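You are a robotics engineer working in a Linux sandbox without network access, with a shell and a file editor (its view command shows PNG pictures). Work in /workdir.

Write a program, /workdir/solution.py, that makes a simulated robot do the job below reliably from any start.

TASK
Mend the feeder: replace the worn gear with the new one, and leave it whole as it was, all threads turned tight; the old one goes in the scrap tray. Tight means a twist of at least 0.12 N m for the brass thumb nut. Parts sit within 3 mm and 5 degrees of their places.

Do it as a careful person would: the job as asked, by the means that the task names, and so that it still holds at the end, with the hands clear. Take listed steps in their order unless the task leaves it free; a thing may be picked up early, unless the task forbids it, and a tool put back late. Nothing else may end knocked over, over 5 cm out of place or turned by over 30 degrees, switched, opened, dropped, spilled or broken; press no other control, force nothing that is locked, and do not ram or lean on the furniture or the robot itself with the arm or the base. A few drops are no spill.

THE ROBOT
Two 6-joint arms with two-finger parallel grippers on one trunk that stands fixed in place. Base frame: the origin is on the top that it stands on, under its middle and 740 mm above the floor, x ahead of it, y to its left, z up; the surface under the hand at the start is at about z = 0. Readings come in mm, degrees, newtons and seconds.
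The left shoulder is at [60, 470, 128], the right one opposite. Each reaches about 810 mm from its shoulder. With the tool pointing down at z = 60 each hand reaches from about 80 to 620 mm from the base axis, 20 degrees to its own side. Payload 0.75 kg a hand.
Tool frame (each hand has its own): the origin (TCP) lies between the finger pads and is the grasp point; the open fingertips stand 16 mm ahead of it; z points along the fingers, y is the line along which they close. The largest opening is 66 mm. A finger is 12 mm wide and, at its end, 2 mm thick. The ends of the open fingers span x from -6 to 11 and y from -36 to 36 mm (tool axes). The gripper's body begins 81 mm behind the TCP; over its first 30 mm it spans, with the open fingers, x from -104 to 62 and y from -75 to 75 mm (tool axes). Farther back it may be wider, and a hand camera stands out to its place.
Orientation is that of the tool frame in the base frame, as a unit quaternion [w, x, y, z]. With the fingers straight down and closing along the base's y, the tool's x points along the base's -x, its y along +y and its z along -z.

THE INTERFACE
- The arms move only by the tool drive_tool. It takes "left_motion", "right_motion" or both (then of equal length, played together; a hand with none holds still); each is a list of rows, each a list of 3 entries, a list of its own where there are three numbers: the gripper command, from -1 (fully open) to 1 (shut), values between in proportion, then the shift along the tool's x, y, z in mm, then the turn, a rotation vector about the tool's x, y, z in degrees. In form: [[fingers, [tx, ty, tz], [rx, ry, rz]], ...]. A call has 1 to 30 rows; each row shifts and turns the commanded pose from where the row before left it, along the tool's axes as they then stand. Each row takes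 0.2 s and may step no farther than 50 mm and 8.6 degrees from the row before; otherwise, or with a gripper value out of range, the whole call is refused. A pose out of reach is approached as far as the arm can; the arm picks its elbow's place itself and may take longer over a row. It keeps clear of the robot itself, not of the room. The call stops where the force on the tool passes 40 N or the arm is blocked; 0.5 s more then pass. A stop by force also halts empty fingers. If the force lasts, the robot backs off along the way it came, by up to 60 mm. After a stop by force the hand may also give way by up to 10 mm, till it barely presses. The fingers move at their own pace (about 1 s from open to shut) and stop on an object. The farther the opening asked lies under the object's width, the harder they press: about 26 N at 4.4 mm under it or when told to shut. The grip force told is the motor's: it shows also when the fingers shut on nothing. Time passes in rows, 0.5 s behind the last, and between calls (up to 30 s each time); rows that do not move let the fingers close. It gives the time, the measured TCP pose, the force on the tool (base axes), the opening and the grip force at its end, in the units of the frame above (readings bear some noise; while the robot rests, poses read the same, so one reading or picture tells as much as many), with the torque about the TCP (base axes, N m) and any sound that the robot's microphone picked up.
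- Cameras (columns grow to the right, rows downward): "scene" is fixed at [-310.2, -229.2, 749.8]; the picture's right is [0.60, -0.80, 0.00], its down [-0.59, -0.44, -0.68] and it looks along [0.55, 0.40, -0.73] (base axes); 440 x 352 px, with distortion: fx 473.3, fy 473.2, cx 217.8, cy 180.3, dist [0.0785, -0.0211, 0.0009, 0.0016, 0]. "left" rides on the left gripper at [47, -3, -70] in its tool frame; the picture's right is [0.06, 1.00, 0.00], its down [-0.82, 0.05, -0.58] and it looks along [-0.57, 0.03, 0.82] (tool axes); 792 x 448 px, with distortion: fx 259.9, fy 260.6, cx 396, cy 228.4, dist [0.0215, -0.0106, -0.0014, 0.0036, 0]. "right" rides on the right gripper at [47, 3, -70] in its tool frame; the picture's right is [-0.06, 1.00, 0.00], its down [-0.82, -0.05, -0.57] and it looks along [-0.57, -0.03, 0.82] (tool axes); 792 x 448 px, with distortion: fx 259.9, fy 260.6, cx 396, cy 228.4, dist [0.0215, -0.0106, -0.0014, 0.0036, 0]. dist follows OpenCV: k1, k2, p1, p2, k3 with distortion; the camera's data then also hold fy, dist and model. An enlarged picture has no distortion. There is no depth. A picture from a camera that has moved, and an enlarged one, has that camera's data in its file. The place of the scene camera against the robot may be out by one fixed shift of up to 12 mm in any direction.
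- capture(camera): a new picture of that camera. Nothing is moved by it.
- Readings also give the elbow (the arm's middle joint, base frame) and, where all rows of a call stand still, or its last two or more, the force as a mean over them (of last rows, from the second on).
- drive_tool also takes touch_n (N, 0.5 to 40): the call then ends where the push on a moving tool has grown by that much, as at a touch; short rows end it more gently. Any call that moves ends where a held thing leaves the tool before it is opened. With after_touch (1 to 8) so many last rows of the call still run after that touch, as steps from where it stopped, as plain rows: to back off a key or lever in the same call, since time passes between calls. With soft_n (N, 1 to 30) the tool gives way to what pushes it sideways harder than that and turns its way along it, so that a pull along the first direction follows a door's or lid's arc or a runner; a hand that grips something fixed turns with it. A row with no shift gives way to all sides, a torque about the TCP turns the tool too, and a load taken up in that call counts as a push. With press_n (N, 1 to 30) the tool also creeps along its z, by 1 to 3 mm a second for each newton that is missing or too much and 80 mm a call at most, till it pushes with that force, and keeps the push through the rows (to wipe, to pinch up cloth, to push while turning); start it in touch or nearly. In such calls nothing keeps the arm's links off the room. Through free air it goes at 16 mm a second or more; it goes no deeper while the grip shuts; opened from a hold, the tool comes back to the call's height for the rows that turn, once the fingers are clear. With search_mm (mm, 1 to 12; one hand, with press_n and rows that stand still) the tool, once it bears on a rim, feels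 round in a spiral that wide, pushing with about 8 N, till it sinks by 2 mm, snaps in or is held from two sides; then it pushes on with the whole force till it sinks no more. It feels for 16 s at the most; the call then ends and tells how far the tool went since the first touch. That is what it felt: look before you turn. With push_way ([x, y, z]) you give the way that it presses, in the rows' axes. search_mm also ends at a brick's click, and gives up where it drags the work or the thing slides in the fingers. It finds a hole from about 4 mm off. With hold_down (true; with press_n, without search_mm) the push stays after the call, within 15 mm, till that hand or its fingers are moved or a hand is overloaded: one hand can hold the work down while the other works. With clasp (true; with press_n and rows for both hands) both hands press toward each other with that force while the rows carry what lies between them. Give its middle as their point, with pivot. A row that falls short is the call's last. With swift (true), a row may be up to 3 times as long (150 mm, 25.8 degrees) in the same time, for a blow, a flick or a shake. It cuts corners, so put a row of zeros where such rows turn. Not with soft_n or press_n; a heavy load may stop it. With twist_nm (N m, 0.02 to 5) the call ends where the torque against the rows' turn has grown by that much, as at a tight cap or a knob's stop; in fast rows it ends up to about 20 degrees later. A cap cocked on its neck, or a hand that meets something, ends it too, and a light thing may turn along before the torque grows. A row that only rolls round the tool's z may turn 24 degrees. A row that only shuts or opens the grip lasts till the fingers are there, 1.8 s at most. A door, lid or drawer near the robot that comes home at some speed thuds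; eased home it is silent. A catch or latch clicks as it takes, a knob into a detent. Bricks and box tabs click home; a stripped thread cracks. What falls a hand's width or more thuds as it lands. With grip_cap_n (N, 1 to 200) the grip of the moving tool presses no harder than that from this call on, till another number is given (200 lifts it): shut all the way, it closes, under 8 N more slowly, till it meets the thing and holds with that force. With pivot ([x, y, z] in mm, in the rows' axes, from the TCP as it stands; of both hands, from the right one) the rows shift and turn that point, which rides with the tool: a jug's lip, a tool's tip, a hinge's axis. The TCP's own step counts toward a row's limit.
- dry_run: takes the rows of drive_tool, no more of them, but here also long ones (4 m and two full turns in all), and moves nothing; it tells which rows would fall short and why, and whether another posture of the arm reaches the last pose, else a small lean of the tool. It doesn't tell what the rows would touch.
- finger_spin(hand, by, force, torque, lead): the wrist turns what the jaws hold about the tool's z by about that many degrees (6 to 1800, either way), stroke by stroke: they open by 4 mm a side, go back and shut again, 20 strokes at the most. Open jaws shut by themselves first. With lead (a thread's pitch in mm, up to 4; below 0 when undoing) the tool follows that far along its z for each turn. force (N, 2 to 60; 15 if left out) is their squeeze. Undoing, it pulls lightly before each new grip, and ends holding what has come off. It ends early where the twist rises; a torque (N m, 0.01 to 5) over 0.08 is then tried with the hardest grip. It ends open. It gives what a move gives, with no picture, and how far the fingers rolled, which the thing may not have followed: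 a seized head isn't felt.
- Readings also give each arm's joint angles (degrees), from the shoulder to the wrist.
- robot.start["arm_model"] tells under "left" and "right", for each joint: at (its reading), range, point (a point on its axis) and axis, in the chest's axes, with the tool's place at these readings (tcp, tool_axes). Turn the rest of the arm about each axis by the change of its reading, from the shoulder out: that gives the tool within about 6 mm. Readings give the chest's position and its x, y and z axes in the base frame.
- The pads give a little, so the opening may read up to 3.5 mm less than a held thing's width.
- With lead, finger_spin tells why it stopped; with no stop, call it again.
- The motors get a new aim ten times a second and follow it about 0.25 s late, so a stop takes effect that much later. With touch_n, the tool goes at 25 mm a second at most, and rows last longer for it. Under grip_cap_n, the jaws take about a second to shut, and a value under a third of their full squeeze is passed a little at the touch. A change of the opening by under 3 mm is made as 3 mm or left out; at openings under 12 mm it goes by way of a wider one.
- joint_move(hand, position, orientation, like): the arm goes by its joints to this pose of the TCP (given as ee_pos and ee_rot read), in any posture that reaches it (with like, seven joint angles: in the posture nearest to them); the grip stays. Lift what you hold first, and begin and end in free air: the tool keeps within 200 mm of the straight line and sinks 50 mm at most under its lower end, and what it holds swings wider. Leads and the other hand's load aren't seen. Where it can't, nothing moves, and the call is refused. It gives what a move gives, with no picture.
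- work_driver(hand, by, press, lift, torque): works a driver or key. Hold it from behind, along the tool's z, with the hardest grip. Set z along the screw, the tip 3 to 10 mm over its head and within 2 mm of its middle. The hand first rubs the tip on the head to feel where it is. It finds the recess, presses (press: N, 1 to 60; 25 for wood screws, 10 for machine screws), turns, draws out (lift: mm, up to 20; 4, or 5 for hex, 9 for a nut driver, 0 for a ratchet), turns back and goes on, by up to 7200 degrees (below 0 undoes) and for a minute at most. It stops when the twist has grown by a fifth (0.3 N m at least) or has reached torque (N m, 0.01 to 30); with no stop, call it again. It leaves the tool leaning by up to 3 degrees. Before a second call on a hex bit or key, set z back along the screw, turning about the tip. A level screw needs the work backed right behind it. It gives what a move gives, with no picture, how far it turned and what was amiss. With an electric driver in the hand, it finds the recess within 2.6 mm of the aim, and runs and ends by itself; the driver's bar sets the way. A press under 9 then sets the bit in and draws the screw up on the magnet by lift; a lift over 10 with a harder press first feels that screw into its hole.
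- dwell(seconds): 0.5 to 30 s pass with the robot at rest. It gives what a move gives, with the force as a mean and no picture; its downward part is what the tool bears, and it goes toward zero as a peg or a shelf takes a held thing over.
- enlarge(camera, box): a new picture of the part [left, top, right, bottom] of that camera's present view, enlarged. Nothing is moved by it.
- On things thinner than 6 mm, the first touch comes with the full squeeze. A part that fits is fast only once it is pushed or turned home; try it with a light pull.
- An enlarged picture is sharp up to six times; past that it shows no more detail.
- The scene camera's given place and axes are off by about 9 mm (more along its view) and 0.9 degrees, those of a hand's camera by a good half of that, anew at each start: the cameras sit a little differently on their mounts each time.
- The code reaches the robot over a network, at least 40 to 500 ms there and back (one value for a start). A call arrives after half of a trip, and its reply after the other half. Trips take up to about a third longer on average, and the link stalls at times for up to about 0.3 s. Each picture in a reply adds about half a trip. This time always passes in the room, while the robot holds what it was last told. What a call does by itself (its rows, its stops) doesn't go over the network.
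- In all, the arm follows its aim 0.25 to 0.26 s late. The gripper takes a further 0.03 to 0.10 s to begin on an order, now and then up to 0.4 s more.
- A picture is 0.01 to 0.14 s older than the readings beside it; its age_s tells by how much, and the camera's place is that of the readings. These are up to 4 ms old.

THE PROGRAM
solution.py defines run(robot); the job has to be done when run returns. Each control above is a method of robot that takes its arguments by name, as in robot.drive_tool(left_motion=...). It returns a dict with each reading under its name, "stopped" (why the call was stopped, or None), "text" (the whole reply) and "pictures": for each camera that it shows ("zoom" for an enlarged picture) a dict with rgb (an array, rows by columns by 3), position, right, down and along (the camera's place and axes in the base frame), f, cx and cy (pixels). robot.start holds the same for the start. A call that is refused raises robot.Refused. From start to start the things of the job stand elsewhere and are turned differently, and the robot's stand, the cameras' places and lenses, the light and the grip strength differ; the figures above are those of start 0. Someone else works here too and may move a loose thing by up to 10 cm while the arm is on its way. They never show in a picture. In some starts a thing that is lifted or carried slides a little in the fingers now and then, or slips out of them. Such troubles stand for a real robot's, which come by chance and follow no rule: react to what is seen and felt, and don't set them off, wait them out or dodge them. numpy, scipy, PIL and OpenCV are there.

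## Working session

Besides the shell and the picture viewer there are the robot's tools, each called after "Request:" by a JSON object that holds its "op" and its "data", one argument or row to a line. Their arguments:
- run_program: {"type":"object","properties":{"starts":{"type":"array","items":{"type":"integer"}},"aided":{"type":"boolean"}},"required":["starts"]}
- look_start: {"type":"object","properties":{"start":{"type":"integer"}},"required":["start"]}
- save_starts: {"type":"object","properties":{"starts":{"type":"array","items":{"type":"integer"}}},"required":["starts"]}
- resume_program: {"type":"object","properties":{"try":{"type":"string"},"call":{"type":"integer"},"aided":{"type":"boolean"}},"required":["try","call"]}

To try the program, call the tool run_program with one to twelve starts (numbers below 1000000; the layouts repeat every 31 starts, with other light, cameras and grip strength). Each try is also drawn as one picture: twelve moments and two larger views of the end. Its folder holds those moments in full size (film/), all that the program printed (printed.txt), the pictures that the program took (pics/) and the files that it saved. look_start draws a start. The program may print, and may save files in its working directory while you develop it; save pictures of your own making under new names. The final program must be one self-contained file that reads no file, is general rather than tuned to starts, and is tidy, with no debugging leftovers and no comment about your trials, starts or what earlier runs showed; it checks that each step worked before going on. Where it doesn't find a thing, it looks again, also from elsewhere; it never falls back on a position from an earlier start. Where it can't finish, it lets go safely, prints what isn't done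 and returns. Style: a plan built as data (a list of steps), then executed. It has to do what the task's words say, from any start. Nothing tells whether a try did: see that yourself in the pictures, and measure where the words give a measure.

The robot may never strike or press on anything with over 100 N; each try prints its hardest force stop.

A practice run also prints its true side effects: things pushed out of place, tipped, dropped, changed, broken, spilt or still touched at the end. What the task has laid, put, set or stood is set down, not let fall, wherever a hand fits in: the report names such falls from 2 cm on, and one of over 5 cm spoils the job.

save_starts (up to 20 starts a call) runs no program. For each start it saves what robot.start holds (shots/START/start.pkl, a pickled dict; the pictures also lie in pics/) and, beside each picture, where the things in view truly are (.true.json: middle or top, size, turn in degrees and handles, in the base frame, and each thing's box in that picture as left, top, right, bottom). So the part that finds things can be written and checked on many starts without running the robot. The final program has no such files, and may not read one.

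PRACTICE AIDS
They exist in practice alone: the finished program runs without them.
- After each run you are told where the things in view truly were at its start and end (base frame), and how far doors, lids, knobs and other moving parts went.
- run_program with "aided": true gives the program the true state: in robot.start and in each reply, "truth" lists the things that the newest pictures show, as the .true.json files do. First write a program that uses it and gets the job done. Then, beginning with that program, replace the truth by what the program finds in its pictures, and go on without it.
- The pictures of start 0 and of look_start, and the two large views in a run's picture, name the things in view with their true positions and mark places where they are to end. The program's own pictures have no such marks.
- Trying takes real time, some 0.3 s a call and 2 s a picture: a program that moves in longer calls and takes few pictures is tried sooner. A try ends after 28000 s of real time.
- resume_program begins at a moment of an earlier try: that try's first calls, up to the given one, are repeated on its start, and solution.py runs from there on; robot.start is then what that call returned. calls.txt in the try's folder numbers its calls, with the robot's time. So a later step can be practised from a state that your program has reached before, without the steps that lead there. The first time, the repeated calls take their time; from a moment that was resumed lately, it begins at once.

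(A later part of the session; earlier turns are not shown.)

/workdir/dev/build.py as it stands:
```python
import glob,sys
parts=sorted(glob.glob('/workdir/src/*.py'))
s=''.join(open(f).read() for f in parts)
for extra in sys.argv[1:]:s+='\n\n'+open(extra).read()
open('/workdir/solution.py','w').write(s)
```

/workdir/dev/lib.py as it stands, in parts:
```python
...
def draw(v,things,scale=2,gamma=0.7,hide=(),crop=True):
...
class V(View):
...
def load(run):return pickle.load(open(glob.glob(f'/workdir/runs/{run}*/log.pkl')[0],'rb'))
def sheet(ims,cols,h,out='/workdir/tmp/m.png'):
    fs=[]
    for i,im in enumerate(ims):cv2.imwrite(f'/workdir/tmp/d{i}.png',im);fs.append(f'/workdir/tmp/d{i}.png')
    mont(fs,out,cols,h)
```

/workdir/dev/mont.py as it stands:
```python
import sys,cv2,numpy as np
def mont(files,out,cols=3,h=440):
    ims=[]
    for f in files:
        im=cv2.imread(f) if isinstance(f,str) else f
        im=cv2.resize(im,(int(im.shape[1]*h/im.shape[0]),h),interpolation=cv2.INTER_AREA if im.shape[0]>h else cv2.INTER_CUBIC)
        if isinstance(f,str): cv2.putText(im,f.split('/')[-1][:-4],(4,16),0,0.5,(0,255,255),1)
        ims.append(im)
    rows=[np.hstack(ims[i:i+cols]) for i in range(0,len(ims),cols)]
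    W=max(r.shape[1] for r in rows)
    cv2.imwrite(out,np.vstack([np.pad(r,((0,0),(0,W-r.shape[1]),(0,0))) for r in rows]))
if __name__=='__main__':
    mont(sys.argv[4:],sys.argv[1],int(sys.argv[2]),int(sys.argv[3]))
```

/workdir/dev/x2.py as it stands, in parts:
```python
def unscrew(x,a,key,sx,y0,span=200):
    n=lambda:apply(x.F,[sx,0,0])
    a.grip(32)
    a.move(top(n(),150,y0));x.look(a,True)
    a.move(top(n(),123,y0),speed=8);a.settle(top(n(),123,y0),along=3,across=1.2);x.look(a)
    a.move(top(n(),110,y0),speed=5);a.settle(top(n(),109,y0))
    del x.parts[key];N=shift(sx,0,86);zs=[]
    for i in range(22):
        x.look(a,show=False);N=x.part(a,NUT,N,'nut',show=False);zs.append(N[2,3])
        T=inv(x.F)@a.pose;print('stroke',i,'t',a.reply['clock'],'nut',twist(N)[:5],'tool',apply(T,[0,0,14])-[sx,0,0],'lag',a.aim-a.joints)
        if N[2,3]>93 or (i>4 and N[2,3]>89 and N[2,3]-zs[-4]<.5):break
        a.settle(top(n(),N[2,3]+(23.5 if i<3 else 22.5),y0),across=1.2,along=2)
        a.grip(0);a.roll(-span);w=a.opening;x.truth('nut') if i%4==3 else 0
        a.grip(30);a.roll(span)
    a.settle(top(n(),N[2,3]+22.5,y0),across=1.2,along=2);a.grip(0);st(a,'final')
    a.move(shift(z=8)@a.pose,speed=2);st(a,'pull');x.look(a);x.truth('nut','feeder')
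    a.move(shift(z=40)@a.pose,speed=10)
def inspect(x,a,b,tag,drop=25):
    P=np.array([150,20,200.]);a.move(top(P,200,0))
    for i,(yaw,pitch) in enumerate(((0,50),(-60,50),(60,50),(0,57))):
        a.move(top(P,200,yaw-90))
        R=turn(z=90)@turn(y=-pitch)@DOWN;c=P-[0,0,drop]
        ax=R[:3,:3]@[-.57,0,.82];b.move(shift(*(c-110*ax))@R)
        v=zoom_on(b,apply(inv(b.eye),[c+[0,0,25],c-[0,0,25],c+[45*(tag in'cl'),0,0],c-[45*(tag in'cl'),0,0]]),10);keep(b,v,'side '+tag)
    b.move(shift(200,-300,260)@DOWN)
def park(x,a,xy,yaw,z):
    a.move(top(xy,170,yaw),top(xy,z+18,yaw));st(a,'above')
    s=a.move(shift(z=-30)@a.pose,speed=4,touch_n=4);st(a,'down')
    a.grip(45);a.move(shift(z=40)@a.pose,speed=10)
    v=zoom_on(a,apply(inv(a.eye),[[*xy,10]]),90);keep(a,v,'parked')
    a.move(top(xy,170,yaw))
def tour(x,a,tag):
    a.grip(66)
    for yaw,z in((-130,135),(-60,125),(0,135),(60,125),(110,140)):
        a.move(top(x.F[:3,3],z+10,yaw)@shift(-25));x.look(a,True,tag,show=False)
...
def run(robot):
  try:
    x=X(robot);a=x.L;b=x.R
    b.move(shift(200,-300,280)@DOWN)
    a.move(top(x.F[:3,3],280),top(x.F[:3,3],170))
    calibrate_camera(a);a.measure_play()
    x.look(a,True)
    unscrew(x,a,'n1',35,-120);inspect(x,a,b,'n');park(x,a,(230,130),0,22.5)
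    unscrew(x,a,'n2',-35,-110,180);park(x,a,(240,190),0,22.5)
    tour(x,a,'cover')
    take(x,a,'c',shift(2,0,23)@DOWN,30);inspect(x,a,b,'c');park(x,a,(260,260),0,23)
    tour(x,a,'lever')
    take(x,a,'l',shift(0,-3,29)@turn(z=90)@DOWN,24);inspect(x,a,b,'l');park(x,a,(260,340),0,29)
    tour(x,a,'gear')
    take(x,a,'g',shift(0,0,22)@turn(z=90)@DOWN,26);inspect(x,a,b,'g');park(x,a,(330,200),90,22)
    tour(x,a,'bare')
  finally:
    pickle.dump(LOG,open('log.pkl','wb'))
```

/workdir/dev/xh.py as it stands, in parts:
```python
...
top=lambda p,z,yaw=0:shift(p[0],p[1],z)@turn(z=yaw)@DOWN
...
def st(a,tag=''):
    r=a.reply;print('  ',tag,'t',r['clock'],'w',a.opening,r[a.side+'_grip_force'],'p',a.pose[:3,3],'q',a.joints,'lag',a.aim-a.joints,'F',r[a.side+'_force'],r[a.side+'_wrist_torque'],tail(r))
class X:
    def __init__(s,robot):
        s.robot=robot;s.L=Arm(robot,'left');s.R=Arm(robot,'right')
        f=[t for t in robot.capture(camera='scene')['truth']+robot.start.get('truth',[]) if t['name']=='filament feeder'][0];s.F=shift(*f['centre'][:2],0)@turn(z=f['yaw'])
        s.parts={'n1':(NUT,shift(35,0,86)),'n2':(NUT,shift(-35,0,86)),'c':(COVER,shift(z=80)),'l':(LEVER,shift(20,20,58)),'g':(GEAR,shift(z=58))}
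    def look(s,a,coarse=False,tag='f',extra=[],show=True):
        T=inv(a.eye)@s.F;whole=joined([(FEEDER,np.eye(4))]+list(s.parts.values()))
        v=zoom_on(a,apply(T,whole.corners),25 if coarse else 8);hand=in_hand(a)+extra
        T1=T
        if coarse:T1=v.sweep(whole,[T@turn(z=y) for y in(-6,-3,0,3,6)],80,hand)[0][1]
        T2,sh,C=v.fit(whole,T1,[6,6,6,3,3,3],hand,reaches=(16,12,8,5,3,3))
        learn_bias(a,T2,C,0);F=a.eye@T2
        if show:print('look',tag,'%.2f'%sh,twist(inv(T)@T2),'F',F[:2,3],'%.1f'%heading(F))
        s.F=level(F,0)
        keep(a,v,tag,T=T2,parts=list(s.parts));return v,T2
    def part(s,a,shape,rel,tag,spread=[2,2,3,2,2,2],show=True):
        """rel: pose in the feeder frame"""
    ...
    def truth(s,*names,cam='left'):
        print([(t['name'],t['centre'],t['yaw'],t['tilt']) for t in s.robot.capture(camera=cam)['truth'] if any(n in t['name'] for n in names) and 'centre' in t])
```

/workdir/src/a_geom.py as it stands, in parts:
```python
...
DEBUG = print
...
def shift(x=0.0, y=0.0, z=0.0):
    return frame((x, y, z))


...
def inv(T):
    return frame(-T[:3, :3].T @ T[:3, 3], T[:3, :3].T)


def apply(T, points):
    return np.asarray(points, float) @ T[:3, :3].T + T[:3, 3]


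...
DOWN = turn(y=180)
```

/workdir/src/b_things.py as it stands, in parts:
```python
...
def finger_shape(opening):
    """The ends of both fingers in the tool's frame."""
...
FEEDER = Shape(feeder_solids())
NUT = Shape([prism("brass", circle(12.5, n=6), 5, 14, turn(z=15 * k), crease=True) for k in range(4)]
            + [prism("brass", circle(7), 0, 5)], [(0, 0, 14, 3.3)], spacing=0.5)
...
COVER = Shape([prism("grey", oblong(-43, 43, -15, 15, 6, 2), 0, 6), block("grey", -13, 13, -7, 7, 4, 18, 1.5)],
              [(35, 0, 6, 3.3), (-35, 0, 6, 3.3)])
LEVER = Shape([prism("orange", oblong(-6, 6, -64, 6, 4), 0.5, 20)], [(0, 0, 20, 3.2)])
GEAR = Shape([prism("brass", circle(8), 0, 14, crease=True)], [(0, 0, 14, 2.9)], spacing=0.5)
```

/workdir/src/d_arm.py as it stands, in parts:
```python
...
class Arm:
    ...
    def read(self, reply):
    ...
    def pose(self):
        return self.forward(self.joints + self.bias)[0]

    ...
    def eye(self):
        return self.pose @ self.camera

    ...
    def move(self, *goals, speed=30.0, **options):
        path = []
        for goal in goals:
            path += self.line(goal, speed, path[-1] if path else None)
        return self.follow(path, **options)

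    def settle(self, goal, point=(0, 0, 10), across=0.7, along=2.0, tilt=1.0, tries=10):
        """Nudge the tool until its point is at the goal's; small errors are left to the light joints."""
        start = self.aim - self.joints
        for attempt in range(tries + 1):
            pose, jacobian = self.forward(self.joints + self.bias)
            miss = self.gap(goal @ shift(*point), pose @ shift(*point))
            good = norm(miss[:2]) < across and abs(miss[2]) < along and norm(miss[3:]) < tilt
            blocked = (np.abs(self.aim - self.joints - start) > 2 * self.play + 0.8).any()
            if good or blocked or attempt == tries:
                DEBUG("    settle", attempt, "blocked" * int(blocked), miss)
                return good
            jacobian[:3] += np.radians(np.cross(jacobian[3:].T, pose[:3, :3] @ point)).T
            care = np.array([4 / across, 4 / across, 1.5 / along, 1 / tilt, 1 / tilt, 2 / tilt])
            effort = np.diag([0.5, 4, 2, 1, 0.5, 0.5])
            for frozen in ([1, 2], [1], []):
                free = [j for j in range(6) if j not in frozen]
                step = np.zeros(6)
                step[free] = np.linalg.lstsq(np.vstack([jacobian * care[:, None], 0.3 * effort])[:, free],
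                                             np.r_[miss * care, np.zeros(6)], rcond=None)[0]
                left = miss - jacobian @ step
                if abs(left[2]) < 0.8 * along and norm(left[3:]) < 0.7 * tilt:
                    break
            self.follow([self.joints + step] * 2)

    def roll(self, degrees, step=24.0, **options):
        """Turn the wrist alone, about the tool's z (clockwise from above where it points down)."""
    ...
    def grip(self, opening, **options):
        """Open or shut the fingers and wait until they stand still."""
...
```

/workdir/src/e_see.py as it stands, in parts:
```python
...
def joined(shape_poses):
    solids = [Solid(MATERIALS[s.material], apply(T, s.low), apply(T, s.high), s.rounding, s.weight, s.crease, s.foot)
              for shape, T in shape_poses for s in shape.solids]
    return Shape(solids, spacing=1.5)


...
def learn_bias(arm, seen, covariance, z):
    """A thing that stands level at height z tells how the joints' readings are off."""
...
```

View /workdir/tmp/m.png

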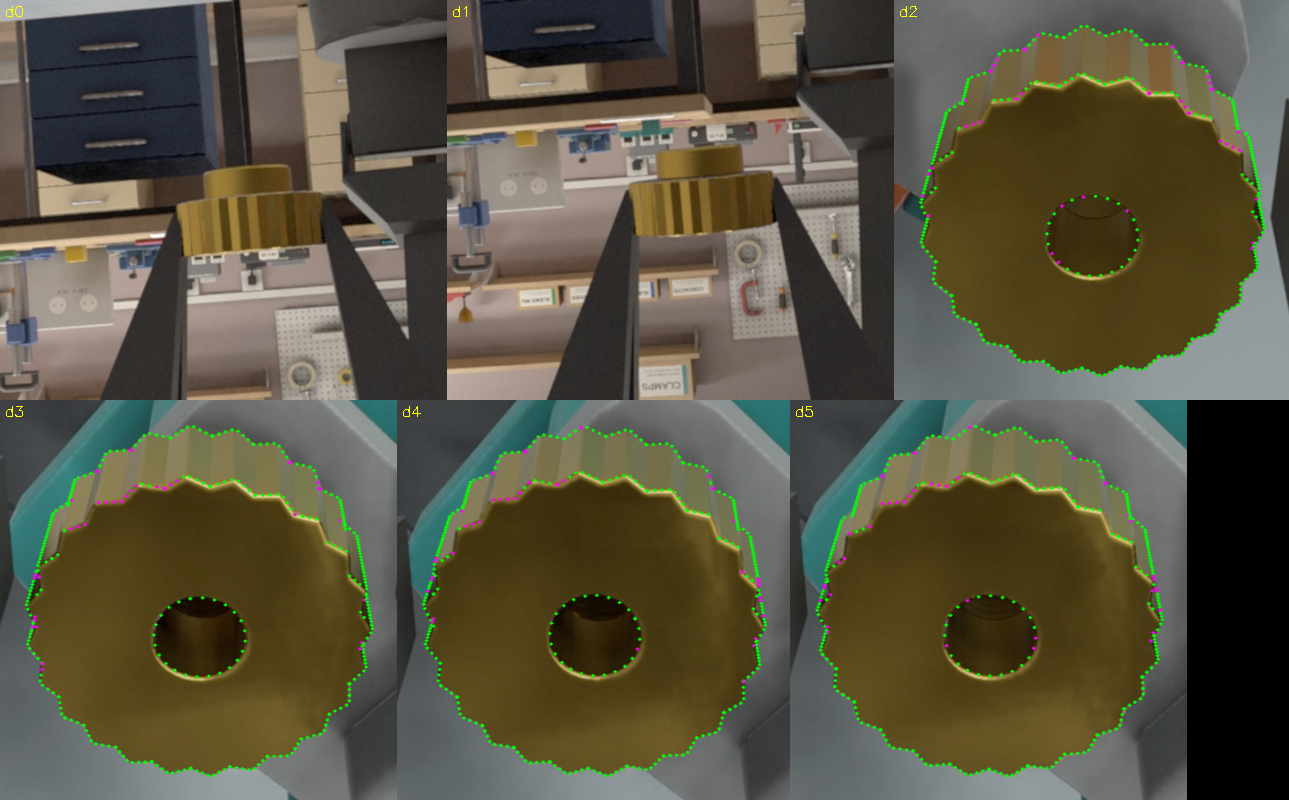

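```bash
cd /workdir; cat > dev/an11.py <<'E'
from lib import *
L=load('014');ims=[]
P={'n1':(NUT,shift(35,0,86)),'n2':(NUT,shift(-35,0,86)),'c':(COVER,shift(z=80)),'l':(LEVER,shift(20,20,58)),'g':(GEAR,shift(z=58))}
idx=[i for i,e in enumerate(L) if e['tag']=='nut']
for k in (12,18,20,22):
    e=L[idx[k]-1];w=joined([(FEEDER,np.eye(4))]+[P[p] for p in e['parts']])
    ims.append(draw(V(e),[(w,e['T'])],scale=1,hide=[(finger_shape(e['w']),inv(e['cam']))],crop=False))
sheet(ims,2,448)
E
python3 dev/an11.py
```

```text
(no output)
```

View /workdir/tmp/m.png

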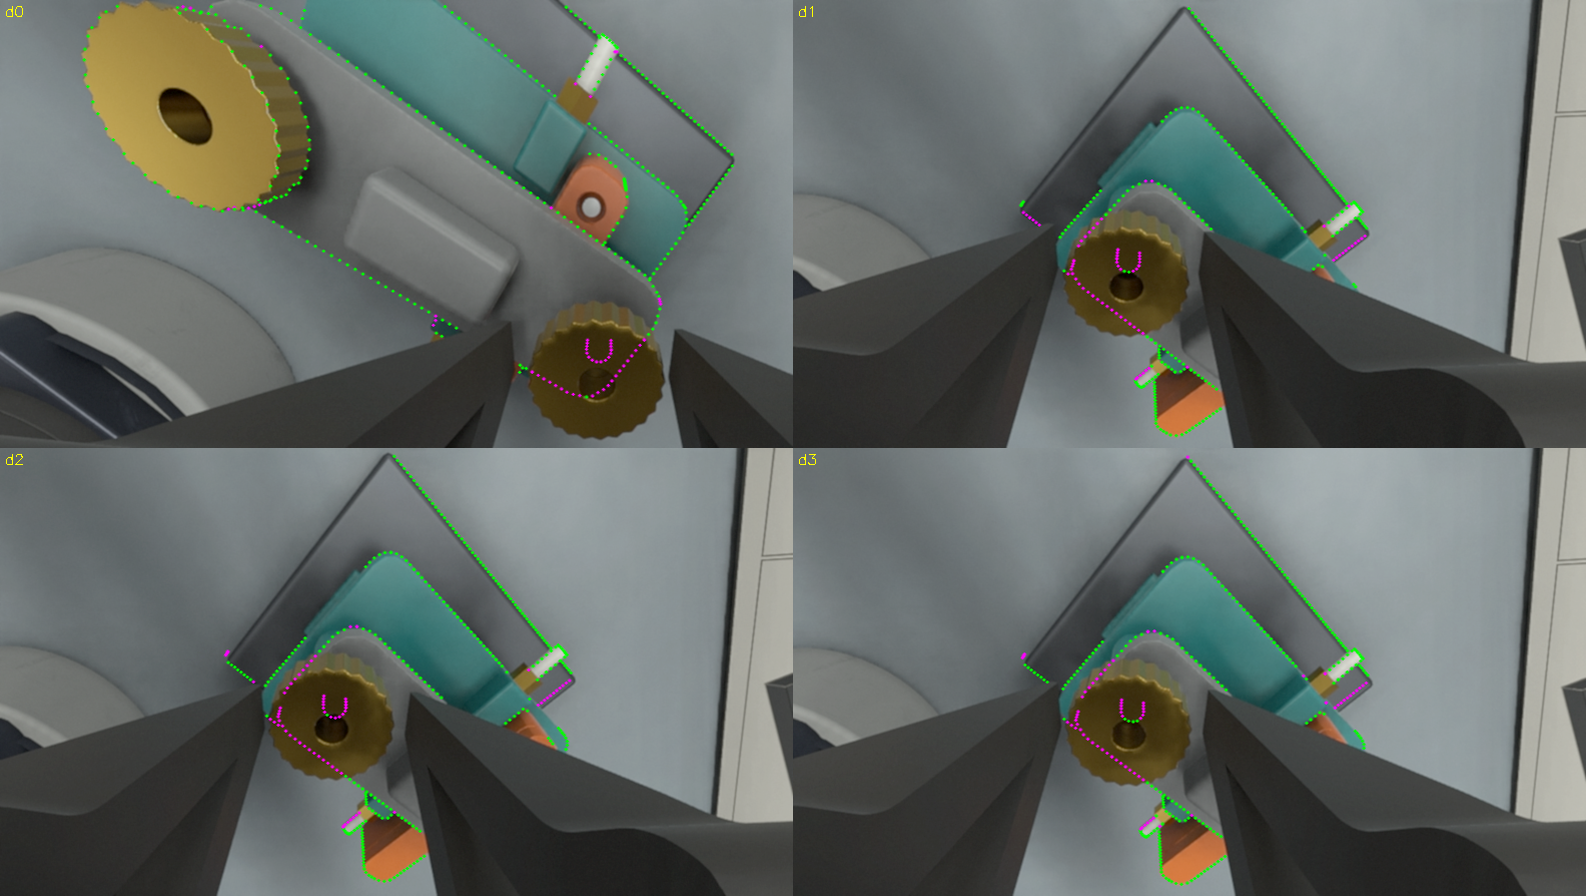

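```bash
cd /workdir; python3 - <<'E'
s=open('src/d_arm.py').read()
s=s.replace('''    def settle(self, goal''','''    def lower(self, depth, squeeze=1.0):
        """Go down by up to depth; stop where something bears the hand. Returns whether something did."""
        floor = self.pose[2, 3] - depth
        start, aimed, height = self.pose, 0.0, self.pose[2, 3]
        self.move(shift(z=-2) @ start, speed=2)
        stuck = 0.0
        while self.pose[2, 3] > floor:
            height, before = self.pose[2, 3], self.aim.copy()
            goal = shift(z=height - 3 - start[2, 3]) @ start
            if self.move(goal, speed=1.5):
                return True
            stuck = stuck + 3 - (height - self.pose[2, 3]) if height - self.pose[2, 3] < 1.5 else 0.0
            DEBUG("    lower", self.pose[:3, 3], self.aim - self.joints, self.reply[self.side + "_force"])
            if stuck > 5 * squeeze:
                return True
        return False

    def settle(self, goal''')
open('src/d_arm.py','w').write(s)
s=open('dev/xh.py').read()
s=s.replace("s.robot=robot;s.L","""if 'arm_model' not in robot.start:
            now=robot.start;robot.start=pickle.load(open('/workdir/shots/2/start.pkl','rb'));resumed=True
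        else:resumed=False
        s.robot=robot;s.L""").replace("        f=[t for t","""        if resumed:
            for a in(s.L,s.R):a.read(now);a.aim=a.joints.copy();a.asked=a.opening if now[a.side+'_grip_force']<3 else 0
            s.L.camera=pickle.load(open('/workdir/runs/014_start2/log.pkl','rb'))[0]['cam'];s.L.bias=np.array([0,-.13,-.35,.9,-.8,0]);s.L.play=np.array([.12,.72,.45,.2,.25,.15])
        f=[t for t""").replace("robot.capture(camera='scene')['truth']+","robot.capture(camera='scene')['truth']+robot.capture(camera='left')['truth']+")
s=s.replace("        learn_bias(a,T2,C,0)","        assert sh>.4,sh\n        learn_bias(a,T2,C,0)")
open('dev/xh.py','w').write(s)
s=open('dev/x2.py').read()
s=s.replace("s=a.move(shift(z=-30)@a.pose,speed=4,touch_n=4);st(a,'down')","a.lower(30);st(a,'down')").replace("top(xy,z+18,yaw)","top(xy,z+12,yaw)")
s=s.replace("((0,50),(-60,50),(60,50),(0,57))","((0,50),(-60,57),(60,57),(-90,50))")
s=s.replace("a.move(shift(z=40)@a.pose,speed=10)\ndef run","assert a.opening>5\n    a.move(shift(z=40)@a.pose,speed=10)\ndef run")
a=s.index("    b.move(shift(200,-300,280)");b=s.index("    tour(x,a,'cover')")
s=s[:a]+'''    del x.parts['n1'],x.parts['n2'];n=lambda:apply(x.F,[-35,0,0])
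    for i in range(4):
        x.look(a,i==0);a.settle(top(n(),113+i/2,-110),across=1.2,along=2)
        a.grip(0);a.roll(-180);a.grip(30);a.roll(180)
    a.settle(top(n(),114,-110),across=1.2,along=2);a.grip(0);st(a,'final')
    a.move(shift(z=8)@a.pose,speed=2);st(a,'pull');x.look(a);N=x.part(a,NUT,inv(x.F)@a.pose@shift(z=22.5)@DOWN,'nut');x.truth('nut','feeder')
    assert N[2,3]>94
    a.move(shift(z=40)@a.pose,speed=10);park(x,a,(240,190),0,22.5)
'''+s[b:]
open('dev/x2.py','w').write(s)
E
python3 dev/build.py dev/xh.py dev/x2.py
```

```text
(no output)
```

Request:
{"op": "resume_program", "data": {
  "try": "runs/014_start2",
  "call": 249,
  "aided": true
}}

```text
start 2: the program crashed; ended at 332 s after 0 calls; force stops 0; side effects: none; picture: runs/015_start2/film.png
truly, at the start (base frame, mm): filament feeder middle [161.0, -2.0, 46.0], turned -58.0 degrees; new gear middle [136.0, 284.0, 16.0], turned 71.0 degrees; idler lever middle [162.0, -20.0, 68.0], turned -58.0 degrees; feeder cover middle [161.0, -2.0, 89.0], turned -58.0 degrees; brass thumb nut middle [143.0, 27.0, 93.0], turned -58.0 degrees; brass thumb nut middle [180.0, -32.0, 93.0], turned -58.0 degrees; worn gear middle [161.0, -2.0, 65.0], turned -58.0 degrees; scrap tray top [177.0, -254.0, 4.0], turned -76.0 degrees; feeder leaflet middle [396.0, -93.0, 133.0], turned -84.0 degrees; scrap tray middle [177.0, -254.0, 11.0], turned -76.0 degrees; spares board middle [94.0, 239.0, 8.0], turned -59.0 degrees
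truly, at the end (base frame, mm): filament feeder middle [165.0, -6.0, 46.0], turned -60.0 degrees; new gear middle [136.0, 284.0, 16.0], turned 71.0 degrees; idler lever middle [165.0, -23.0, 68.0], turned -60.0 degrees; feeder cover middle [165.0, -6.0, 89.0], turned -59.0 degrees; brass thumb nut middle [147.0, 24.0, 97.0], turned 124.0 degrees; brass thumb nut middle [232.0, 135.0, 7.0], turned -52.0 degrees; worn gear middle [165.0, -6.0, 65.0], turned -60.0 degrees; scrap tray top [177.0, -254.0, 4.0], turned -76.0 degrees; spares board middle [94.0, 239.0, 8.0], turned -59.0 degrees; scrap tray middle [177.0, -254.0, 11.0], turned -76.0 degrees; feeder leaflet middle [396.0, -93.0, 133.0], turned -84.0 degrees
Traceback (most recent call last):
  File "solution.py", line 751, in run
    x=X(robot);a=x.L;b=x.R
  File "solution.py", line 674, in __init__
    s.robot=robot;s.L=Arm(robot,'left');s.R=Arm(robot,'right')
                      ~~~^^^^^^^^^^^^^^
  File "solution.py", line 406, in __init__
    self.lens = View(robot.start["pictures"][side])
                     ~~~~~~~~~~~~~~~~~~~~~~~^^^^^^
KeyError: 'left'
```

```bash
cd /workdir; cut -c1-200 runs/015*/printed.txt | grep -v '^look f' | head -80
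```

```text
Traceback (most recent call last):
  File "solution.py", line 751, in run
    x=X(robot);a=x.L;b=x.R
  File "solution.py", line 674, in __init__
    s.robot=robot;s.L=Arm(robot,'left');s.R=Arm(robot,'right')
                      ~~~^^^^^^^^^^^^^^
  File "solution.py", line 406, in __init__
    self.lens = View(robot.start["pictures"][side])
                     ~~~~~~~~~~~~~~~~~~~~~~~^^^^^^
KeyError: 'left'
```

```bash
cd /workdir; sed -i "s/if 'arm_model' not in robot.start:/if robot.start['clock']>1:/" dev/xh.py; python3 dev/build.py dev/xh.py dev/x2.py
```

```text
(no output)
```

Request:
{"op": "resume_program", "data": {
  "try": "runs/014_start2",
  "call": 249,
  "aided": true
}}

```text
start 2: the program ran to its end; ended at 747 s after 234 calls; force stops 1, the hardest at 40 N; side effects: none; picture: runs/016_start2/film.png
truly, at the start (base frame, mm): filament feeder middle [161.0, -2.0, 46.0], turned -58.0 degrees; new gear middle [136.0, 284.0, 16.0], turned 71.0 degrees; idler lever middle [162.0, -20.0, 68.0], turned -58.0 degrees; feeder cover middle [161.0, -2.0, 89.0], turned -58.0 degrees; brass thumb nut middle [143.0, 27.0, 93.0], turned -58.0 degrees; brass thumb nut middle [180.0, -32.0, 93.0], turned -58.0 degrees; worn gear middle [161.0, -2.0, 65.0], turned -58.0 degrees; scrap tray top [177.0, -254.0, 4.0], turned -76.0 degrees; feeder leaflet middle [396.0, -93.0, 133.0], turned -84.0 degrees; scrap tray middle [177.0, -254.0, 11.0], turned -76.0 degrees; spares board middle [94.0, 239.0, 8.0], turned -59.0 degrees
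truly, at the end (base frame, mm): filament feeder middle [164.0, -7.0, 46.0], turned -58.0 degrees; new gear middle [136.0, 284.0, 16.0], turned 71.0 degrees; idler lever middle [238.0, 338.0, 10.0], turned -88.0 degrees; feeder cover middle [255.0, 261.0, 9.0], turned 1.0 degrees; brass thumb nut middle [242.0, 192.0, 7.0], turned -124.0 degrees; brass thumb nut middle [232.0, 135.0, 7.0], turned -52.0 degrees; worn gear middle [333.0, 197.0, 7.0], turned 0.0 degrees; scrap tray top [177.0, -254.0, 4.0], turned -76.0 degrees; scrap tray middle [177.0, -254.0, 11.0], turned -76.0 degrees; feeder leaflet middle [396.0, -93.0, 133.0], turned -84.0 degrees; spares board middle [94.0, 239.0, 8.0], turned -59.0 degrees
is now the measured one
look f 0.69 [-0.1  -1.08 -0.02 -1.6   0.23 -0.18] F [165.93  -8.71] -58.7
    settle 0  [ 0.53  0.99 -1.54  0.16 -0.12 -0.17]
look f 0.60 [ 0.51 -0.54 -0.09 -1.63 -0.83 -0.18] F [168.55  -1.97] -59.0
    settle 3  [-0.03 -0.12  0.36 -0.44 -0.17 -0.21]
look pre g 0.74 [ 0.39  0.28 -0.51  0.13 -0.03  0.06] F [168.39  -2.31] -58.9
   grip g t 657.1 w 14.7 33.0 p [168.18  -2.62  80.15] q [ 77.04  29.28  77.16   0.48  73.61 108.15] lag [ 0.15 -0.34 -0.11  0.26 -0.43 -0.09] F [-1.8, 5.4, 0.4] [0.2, 0.08, -0.01] stops so far: 1, the hardest at 40 N
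look grip g 0.73 [-0.2  -0.01  0.35  0.05 -0.1  -0.  ] F [167.85  -1.89] -58.9
   lift t 659.1 w 14.7 32.8 p [167.56  -2.28  86.32] q [ 77.1   29.19  76.02   0.41  75.28 108.29] lag [ 0.09 -1.85 -0.24  0.33 -0.19 -0.21] F [0.4, -1.6, -6.8] [-0.27, -0.07, 0.0] stops so far: 1, the hardest at 40 N
look lift g 0.79 [0.03 0.14 0.31 1.08 0.02 0.01] F [163.59  -4.84] -58.6
   lift t 661.2 w 14.7 33.0 p [164.25  -3.41 105.57] q [ 77.11  28.12  73.97   0.36  78.51 108.31] lag [ 0.08 -1.73 -0.59  0.35 -0.07 -0.02] F [0.8, 0.6, -6.6] [-0.27, -0.02, -0.04] stops so far: 1, the hardest at 40 N
look lift g 0.63 [-0.37  0.19  0.09  0.02  0.04  0.04] F [163.58  -4.68] -58.6
[('filament feeder', [164.0, -7.0, 46.0], -58.0, 0), ('new gear', [136.0, 284.0, 16.0], 71.0, 0), ('idler lever', [238.0, 338.0, 10.0], -88.0, 0), ('feeder cover', [255.0, 261.0, 9.0], 1.0, 0), ('worn gear', [164.0, -5.0, 91.0], -58.0, 0), ('feeder leaflet', [396.0, -93.0, 133.0], -84.0, 0)]
   above t 702.3 w 14.7 32.9 p [331.29 198.35  37.5 ] q [ 44.83  14.79 109.38  -0.3   55.47 134.93] lag [-0.06  0.04  0.8   0.23 -0.71 -0.25] F [2.0, -2.0, 3.2] [0.12, 0.21, 0.02] stops so far: 1, the hardest at 40 N
    lower [331.84 197.35  32.11] [-0.02  0.17  0.29  0.13 -0.36 -0.06] [-1.2, -0.7, 4.0]
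    lower [331.67 198.11  27.3 ] [ 0.06 -0.16  0.79 -0.01 -0.52  0.24] [1.4, -2.1, 3.9]
    lower [331.01 198.63  23.49] [ 0.12  0.08  0.71 -0.16 -0.63  0.43] [1.0, -1.3, 4.1]
    lower [331.92 198.13  22.49] [ 0.21  0.45  0.82 -0.28 -0.77  0.66] [-1.1, 1.2, 12.8]
    lower [332.01 197.94  22.38] [ 0.13  0.83  0.89  0.02 -0.88  0.47] [-0.8, 1.0, 18.6]
    lower [332.12 197.85  22.19] [-0.05  1.23  0.91  0.41 -0.87 -0.04] [-2.2, 2.6, 20.6]
   down t 710.9 w 14.7 32.7 p [332.12 197.85  22.19] q [ 44.92  16.38 110.5   -0.57  52.34 135.3 ] lag [-0.05  1.23  0.91  0.41 -0.87 -0.04] F [-2.2, 2.6, 20.6] [0.24, 0.27, -0.06] stops so far: 1, the hardest at 40 N
```

```bash
cd /workdir; cut -c1-200 runs/016*/printed.txt | grep -v '^look f' | head -80
```

```text
    settle 2  [ 0.21 -0.23  1.34  0.04  0.05  0.06]
    settle 4  [-0.06  1.08  1.45  0.12 -0.    0.13]
    settle 1  [ 0.6   0.69 -0.04 -0.08 -0.01  0.15]
    settle 0  [ 0.71  0.34 -0.78 -0.46  0.14  0.17]
    settle 2  [ 0.63 -0.1   1.28 -0.24 -0.29  0.24]
   final t 379.1 w 23.3 32.8 p [146.02  13.48 112.62] q [ 79.2   23.39  80.15  -0.68  79.25 -30.99] lag [-0.15  0.14  0.53 -0.39 -0.25  0.71] F [-1.0, -0.8, 4.3] [-0.04, 0.01, 0.0] 
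   pull t 380.6 w 23.3 32.9 p [146.6   14.29 116.56] q [ 79.2   23.37  79.4   -0.89  80.45 -30.7 ] lag [-0.15 -1.03 -0.45 -0.19  0.05  0.43] F [-1.1, 0.2, -6.0] [-0.25, -0.03, 0.0] 
part nut 0.85 inF [-35.26   0.94  96.62  -0.6    1.43 -55.45] inTool [-0.38  0.06 21.78 -0.69 -0.57  4.24]
[('filament feeder', [164.0, -7.0, 46.0], -58.0, 0), ('feeder cover', [165.0, -7.0, 89.0], -58.0, 0), ('brass thumb nut', [147.0, 24.0, 103.0], 127.0, 0), ('brass thumb nut', [232.0, 135.0, 7.0], -52.
   above t 388.2 w 23.3 32.9 p [242.63 189.45  35.33] q [ 56.88   7.39 120.99  -1.44  52.08  56.86] lag [ 0.17  0.46  0.43 -0.43 -0.16  0.98] F [2.2, -1.6, 3.0] [0.18, 0.11, -0.02] 
    lower [243.3  188.06  28.43] [ 0.17  0.24  0.81 -0.42 -0.45  0.96] [1.3, -2.2, 3.7]
    lower [243.06 188.36  26.31] [ 0.09  0.47  0.98 -0.43 -0.47  0.86] [1.6, -2.5, 11.2]
    lower [243.17 188.37  26.33] [ 0.03  0.84  1.2  -0.4  -0.74  0.78] [1.4, -1.3, 18.7]
    lower [243.2  188.27  24.95] [ 0.    1.17  1.11 -0.36 -0.36  0.84] [1.7, -1.2, 20.5]
    lower [243.23 188.27  24.44] [ 0.06  1.61  1.07 -0.56 -0.1   1.19] [-2.6, 4.1, 21.3]
   down t 395.5 w 23.3 33.0 p [243.23 188.27  24.44] q [ 56.83   8.63 121.89  -1.26  49.34  56.59] lag [ 0.06  1.61  1.07 -0.56 -0.1   1.19] F [-2.6, 4.1, 21.3] [-0.02, -0.09, -0.05] 
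    settle 2  [ 0.65 -0.66  0.92 -0.39 -0.23 -0.12]
    settle 0  [ 0.7  -0.58  1.72 -0.01 -0.01  0.1 ]
look pre c 0.83 [ 0.04 -0.17  0.25  0.15  0.04 -0.03] F [166.42 -11.98] -58.7
   grip c t 448.7 w 21.4 33.1 p [163.64 -14.4  101.97] q [77.82 29.66 72.02 -0.17 79.47 18.82] lag [-0.51  0.67  0.17 -0.24  0.07  0.32] F [-0.5, -2.0, 6.9] [0.16, 0.03, 0.04] 
look grip c 0.86 [-0.11  0.07  0.31  0.23 -0.11  0.  ] F [165.11 -12.01] -58.6
   lift t 450.7 w 12.8 32.9 p [166.1  -12.42 107.02] q [77.41 29.61 71.06 -0.21 81.09 18.49] lag [-0.1  -1.11 -0.55 -0.2   0.12  0.7 ] F [1.2, -1.4, -5.3] [-0.26, -0.1, -0.01] 
look lift c 0.69 [ 0.07  0.1  -0.21  0.03 -0.17  0.09] F [164.61 -11.24] -58.5
   lift t 452.9 w 12.8 32.3 p [165.33 -11.21 127.12] q [77.42 28.92 68.37 -0.19 84.63 18.41] lag [-0.11 -1.07 -0.64 -0.23  0.01  0.81] F [0.1, -0.8, -5.7] [-0.23, -0.01, -0.02] 
look lift c 0.67 [-0.06 -0.12  0.39  0.07 -0.01 -0.07] F [164.16 -11.47] -58.6
[('filament feeder', [164.0, -7.0, 46.0], -58.0, 0), ('new gear', [136.0, 284.0, 16.0], 71.0, 0), ('idler lever', [165.0, -24.0, 68.0], -59.0, 0), ('feeder cover', [164.0, -5.0, 114.0], -58.0, 1), ('w
   above t 492.4 w 12.8 33.0 p [260.17 257.72  36.17] q [ 46.15   0.24 130.01   0.2   50.77  45.78] lag [ 0.02  0.45  0.38 -0.74 -0.12  0.97] F [0.6, -0.9, 3.8] [0.18, 0.05, -0.07] 
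    lower [259.95 257.53  29.14] [ 0.05  0.28  0.61 -1.12 -0.33  1.26] [1.0, -1.2, 3.3]
    lower [261.19 257.33  26.44] [ 0.27  0.54  0.74 -1.27 -0.28  1.46] [0.6, -1.6, 10.1]
    lower [261.1  257.25  25.76] [ 0.42  0.88  0.95 -1.42 -0.62  1.68] [-0.5, 0.3, 18.6]
    lower [261.1  257.23  25.67] [ 0.45  1.3   1.14 -1.35 -0.95  1.62] [-3.6, 4.1, 28.5]
   down t 498.4 w 12.8 33.2 p [261.1  257.23  25.67] q [ 46.12   1.71 130.78   0.17  48.24  45.77] lag [ 0.45  1.3   1.14 -1.35 -0.95  1.62] F [-3.6, 4.1, 28.5] [0.22, 0.5, 0.08] 
    settle 0  [ 1.1   0.16 -0.44  0.13  0.03  0.07]
    settle 0  [-0.68 -0.08  1.17  0.05 -0.11  0.03]
look pre l 0.66 [ 0.32  0.24 -0.3   0.14 -0.17 -0.06] F [164.41  -4.45] -58.8
   grip l t 552.8 w 11.1 32.9 p [189.84 -12.82  85.53] q [ 74.83  31.76  71.65  -0.29  76.63 105.81] lag [-0.2   0.7  -0.49 -0.15  0.68  0.7 ] F [1.0, -3.2, 6.5] [0.22, 0.06, 0.0] 
look grip l 0.65 [-0.2  -0.07  0.02  0.08  0.12 -0.03] F [164.28  -5.08] -58.8
   lift t 554.8 w 11.1 32.8 p [189.63 -13.31  92.44] q [ 74.81  31.77  70.29  -0.19  78.46 106.01] lag [-0.18 -1.18 -0.92 -0.26  0.53  0.51] F [-0.2, -0.8, -6.7] [-0.28, -0.09, -0.01] 
look lift l 0.64 [ 0.01 -0.45 -0.1  -0.15  0.01  0.1 ] F [164.5   -4.95] -58.7
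   lift t 557.1 w 11.1 33.3 p [190.68 -12.83 113.29] q [ 74.73  31.1   67.4   -0.18  82.19 106.02] lag [-0.1  -1.28 -0.8  -0.28  0.35  0.55] F [0.2, -0.4, -5.6] [-0.21, -0.06, 0.0] 
look lift l 0.66 [-0.35  0.02 -0.1  -0.09 -0.04  0.04] F [164.61  -4.15] -58.7
[('filament feeder', [164.0, -7.0, 46.0], -58.0, 0), ('new gear', [136.0, 284.0, 16.0], 71.0, 0), ('idler lever', [165.0, -24.0, 96.0], -58.0, 0), ('feeder cover', [255.0, 261.0, 9.0], 1.0, 0), ('worn
   above t 595.7 w 11.1 33.2 p [264.01 334.64  41.81] q [ 33.    -8.24 138.5    0.42  49.86  32.7 ] lag [-0.07 -0.34  0.69 -0.93  0.    0.98] F [1.3, -0.2, 4.0] [0.19, 0.11, -0.1] 
    lower [262.81 335.71  28.79] [ 0.22 -0.09  0.75 -1.11 -0.13  1.66] [0.3, 0.2, 15.9]
    lower [264.84 334.51  28.49] [ 0.53  0.92  1.13 -1.48 -0.82  2.4 ] [-6.0, 3.4, 32.4]
   down t 600.8 w 11.1 33.0 p [265.72 333.75  27.5 ] q [ 33.07  -6.01 139.72   0.29  45.83  33.19] lag [0. 0. 0. 0. 0. 0.] F [-1.4, 0.8, -0.1] [-0.19, -0.23, 0.01] stops so far: 1, the hardest at 40 N
    settle 0  [ 0.53  0.99 -1.54  0.16 -0.12 -0.17]
    settle 3  [-0.03 -0.12  0.36 -0.44 -0.17 -0.21]
look pre g 0.74 [ 0.39  0.28 -0.51  0.13 -0.03  0.06] F [168.39  -2.31] -58.9
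   grip g t 657.1 w 14.7 33.0 p [168.18  -2.62  80.15] q [ 77.04  29.28  77.16   0.48  73.61 108.15] lag [ 0.15 -0.34 -0.11  0.26 -0.43 -0.09] F [-1.8, 5.4, 0.4] [0.2, 0.08, -0.01] stops so far: 1, th
look grip g 0.73 [-0.2  -0.01  0.35  0.05 -0.1  -0.  ] F [167.85  -1.89] -58.9
   lift t 659.1 w 14.7 32.8 p [167.56  -2.28  86.32] q [ 77.1   29.19  76.02   0.41  75.28 108.29] lag [ 0.09 -1.85 -0.24  0.33 -0.19 -0.21] F [0.4, -1.6, -6.8] [-0.27, -0.07, 0.0] stops so far: 1, th
look lift g 0.79 [0.03 0.14 0.31 1.08 0.02 0.01] F [163.59  -4.84] -58.6
   lift t 661.2 w 14.7 33.0 p [164.25  -3.41 105.57] q [ 77.11  28.12  73.97   0.36  78.51 108.31] lag [ 0.08 -1.73 -0.59  0.35 -0.07 -0.02] F [0.8, 0.6, -6.6] [-0.27, -0.02, -0.04] stops so far: 1, t
look lift g 0.63 [-0.37  0.19  0.09  0.02  0.04  0.04] F [163.58  -4.68] -58.6
[('filament feeder', [164.0, -7.0, 46.0], -58.0, 0), ('new gear', [136.0, 284.0, 16.0], 71.0, 0), ('idler lever', [238.0, 338.0, 10.0], -88.0, 0), ('feeder cover', [255.0, 261.0, 9.0], 1.0, 0), ('worn
   above t 702.3 w 14.7 32.9 p [331.29 198.35  37.5 ] q [ 44.83  14.79 109.38  -0.3   55.47 134.93] lag [-0.06  0.04  0.8   0.23 -0.71 -0.25] F [2.0, -2.0, 3.2] [0.12, 0.21, 0.02] stops so far: 1, the
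    lower [331.84 197.35  32.11] [-0.02  0.17  0.29  0.13 -0.36 -0.06] [-1.2, -0.7, 4.0]
    lower [331.67 198.11  27.3 ] [ 0.06 -0.16  0.79 -0.01 -0.52  0.24] [1.4, -2.1, 3.9]
    lower [331.01 198.63  23.49] [ 0.12  0.08  0.71 -0.16 -0.63  0.43] [1.0, -1.3, 4.1]
    lower [331.92 198.13  22.49] [ 0.21  0.45  0.82 -0.28 -0.77  0.66] [-1.1, 1.2, 12.8]
    lower [332.01 197.94  22.38] [ 0.13  0.83  0.89  0.02 -0.88  0.47] [-0.8, 1.0, 18.6]
    lower [332.12 197.85  22.19] [-0.05  1.23  0.91  0.41 -0.87 -0.04] [-2.2, 2.6, 20.6]
   down t 710.9 w 14.7 32.7 p [332.12 197.85  22.19] q [ 44.92  16.38 110.5   -0.57  52.34 135.3 ] lag [-0.05  1.23  0.91  0.41 -0.87 -0.04] F [-2.2, 2.6, 20.6] [0.24, 0.27, -0.06] stops so far: 1, th
```

```bash
cd /workdir; cat > dev/an11.py <<'E'
from lib import *
L=load('016');ims=[]
G=lambda e:(255*(V(e).rgb/255.)**.7).astype(np.uint8)[:,:,::-1]
for t in 'clg':
    E=[e for e in L if e['tag']=='side '+t]
    for k in ((0,1,3) if t!='l' else (0,1,2)):
        im=G(E[k])[::-1,::-1];ims.append(np.ascontiguousarray(im[:,96:696]))
sheet(ims,3,440)
E
python3 dev/an11.py
```

```text
(no output)
```

View /workdir/tmp/m.png

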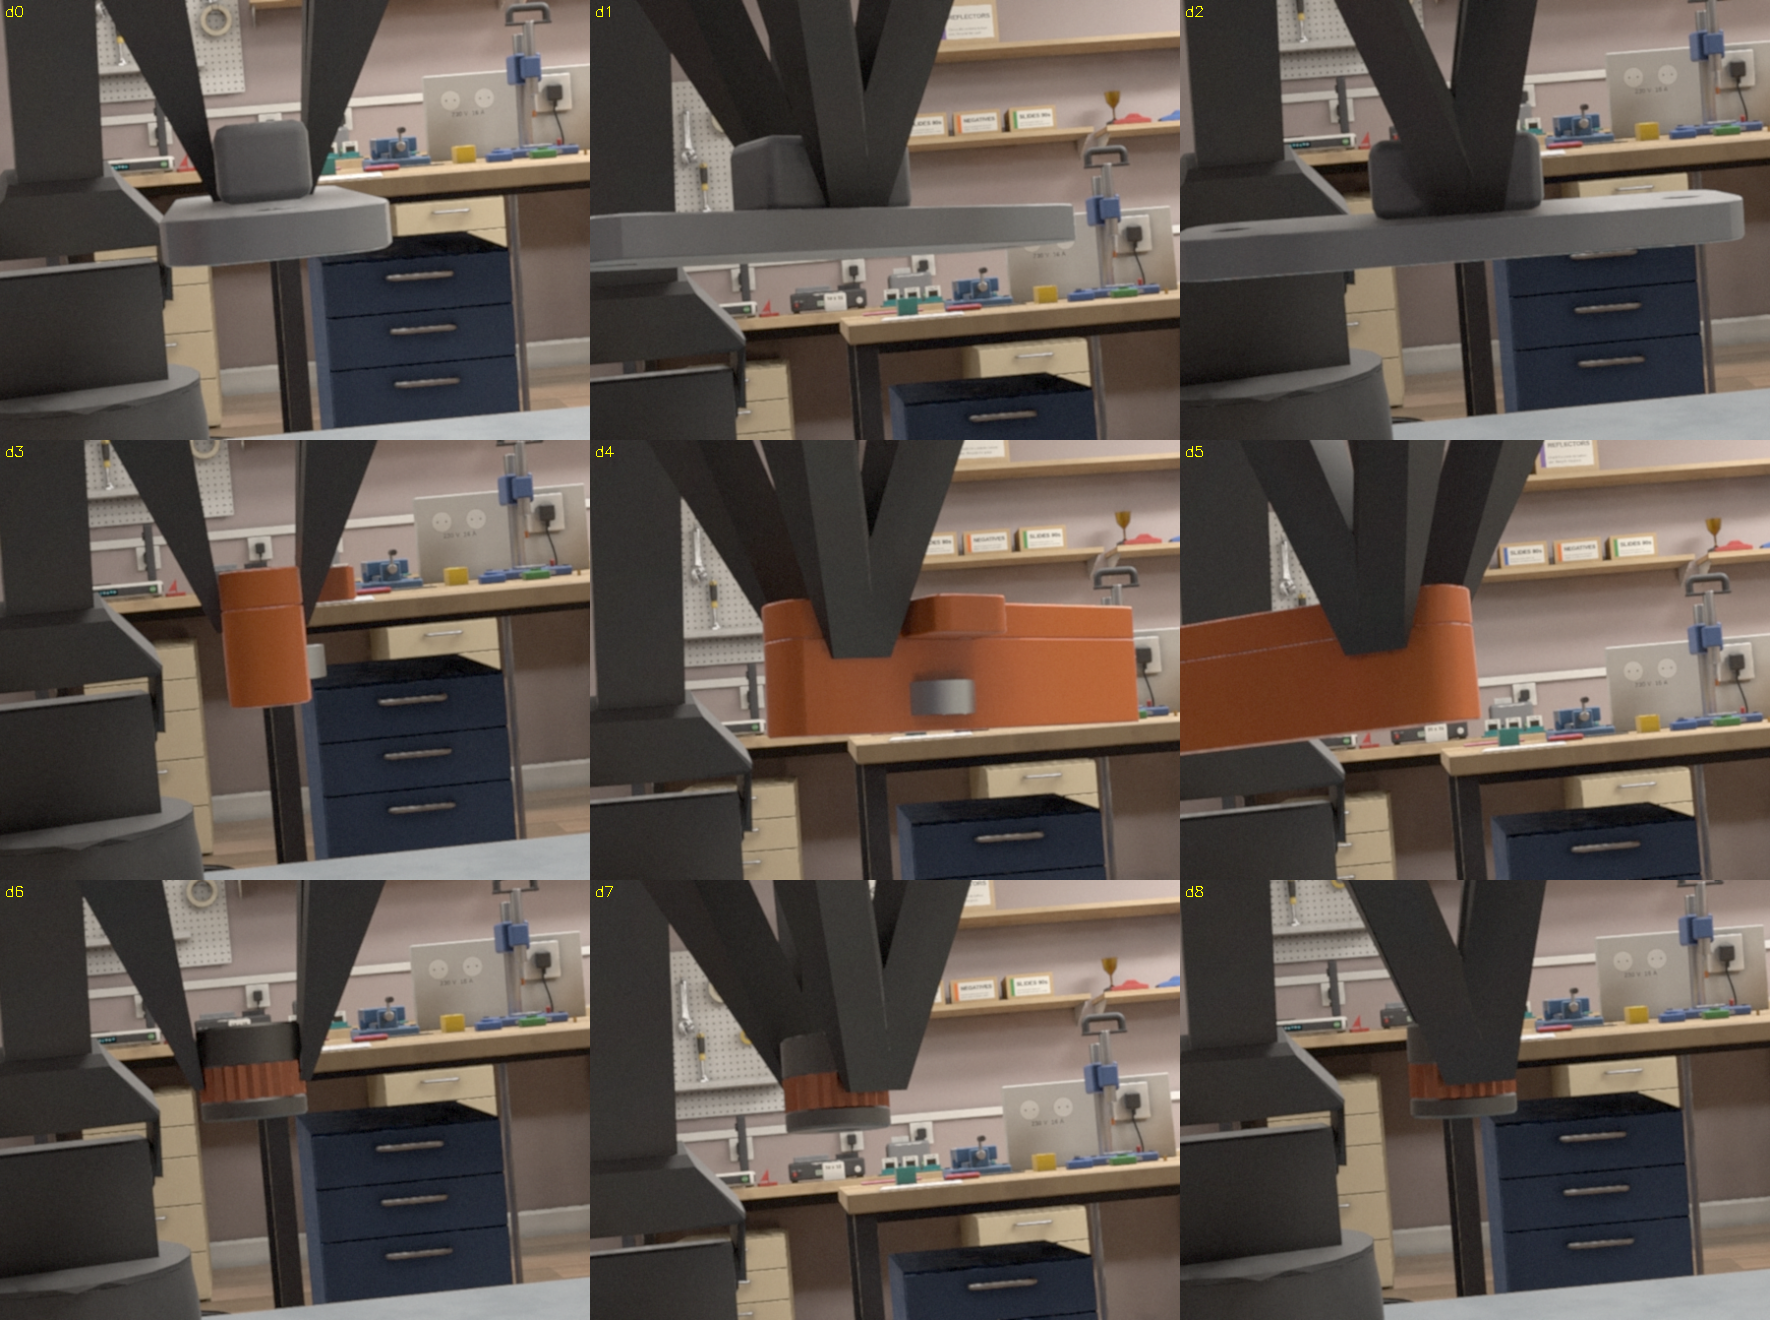

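```bash
cd /workdir; cat > dev/an11.py <<'E'
from lib import *
L=load('016');ims=[]
G=lambda e:(255*(V(e).rgb/255.)**.7).astype(np.uint8)[:,:,::-1]
for t,ks in (('cover',[2]),('lever',[0,3]),('gear',[1]),('bare',[1,3])):
    E=[e for e in L if e['tag']==t]
    for k in ks:ims.append(np.ascontiguousarray(G(E[k])))
sheet(ims,2,448)
E
python3 dev/an11.py
```

```text
(no output)
```

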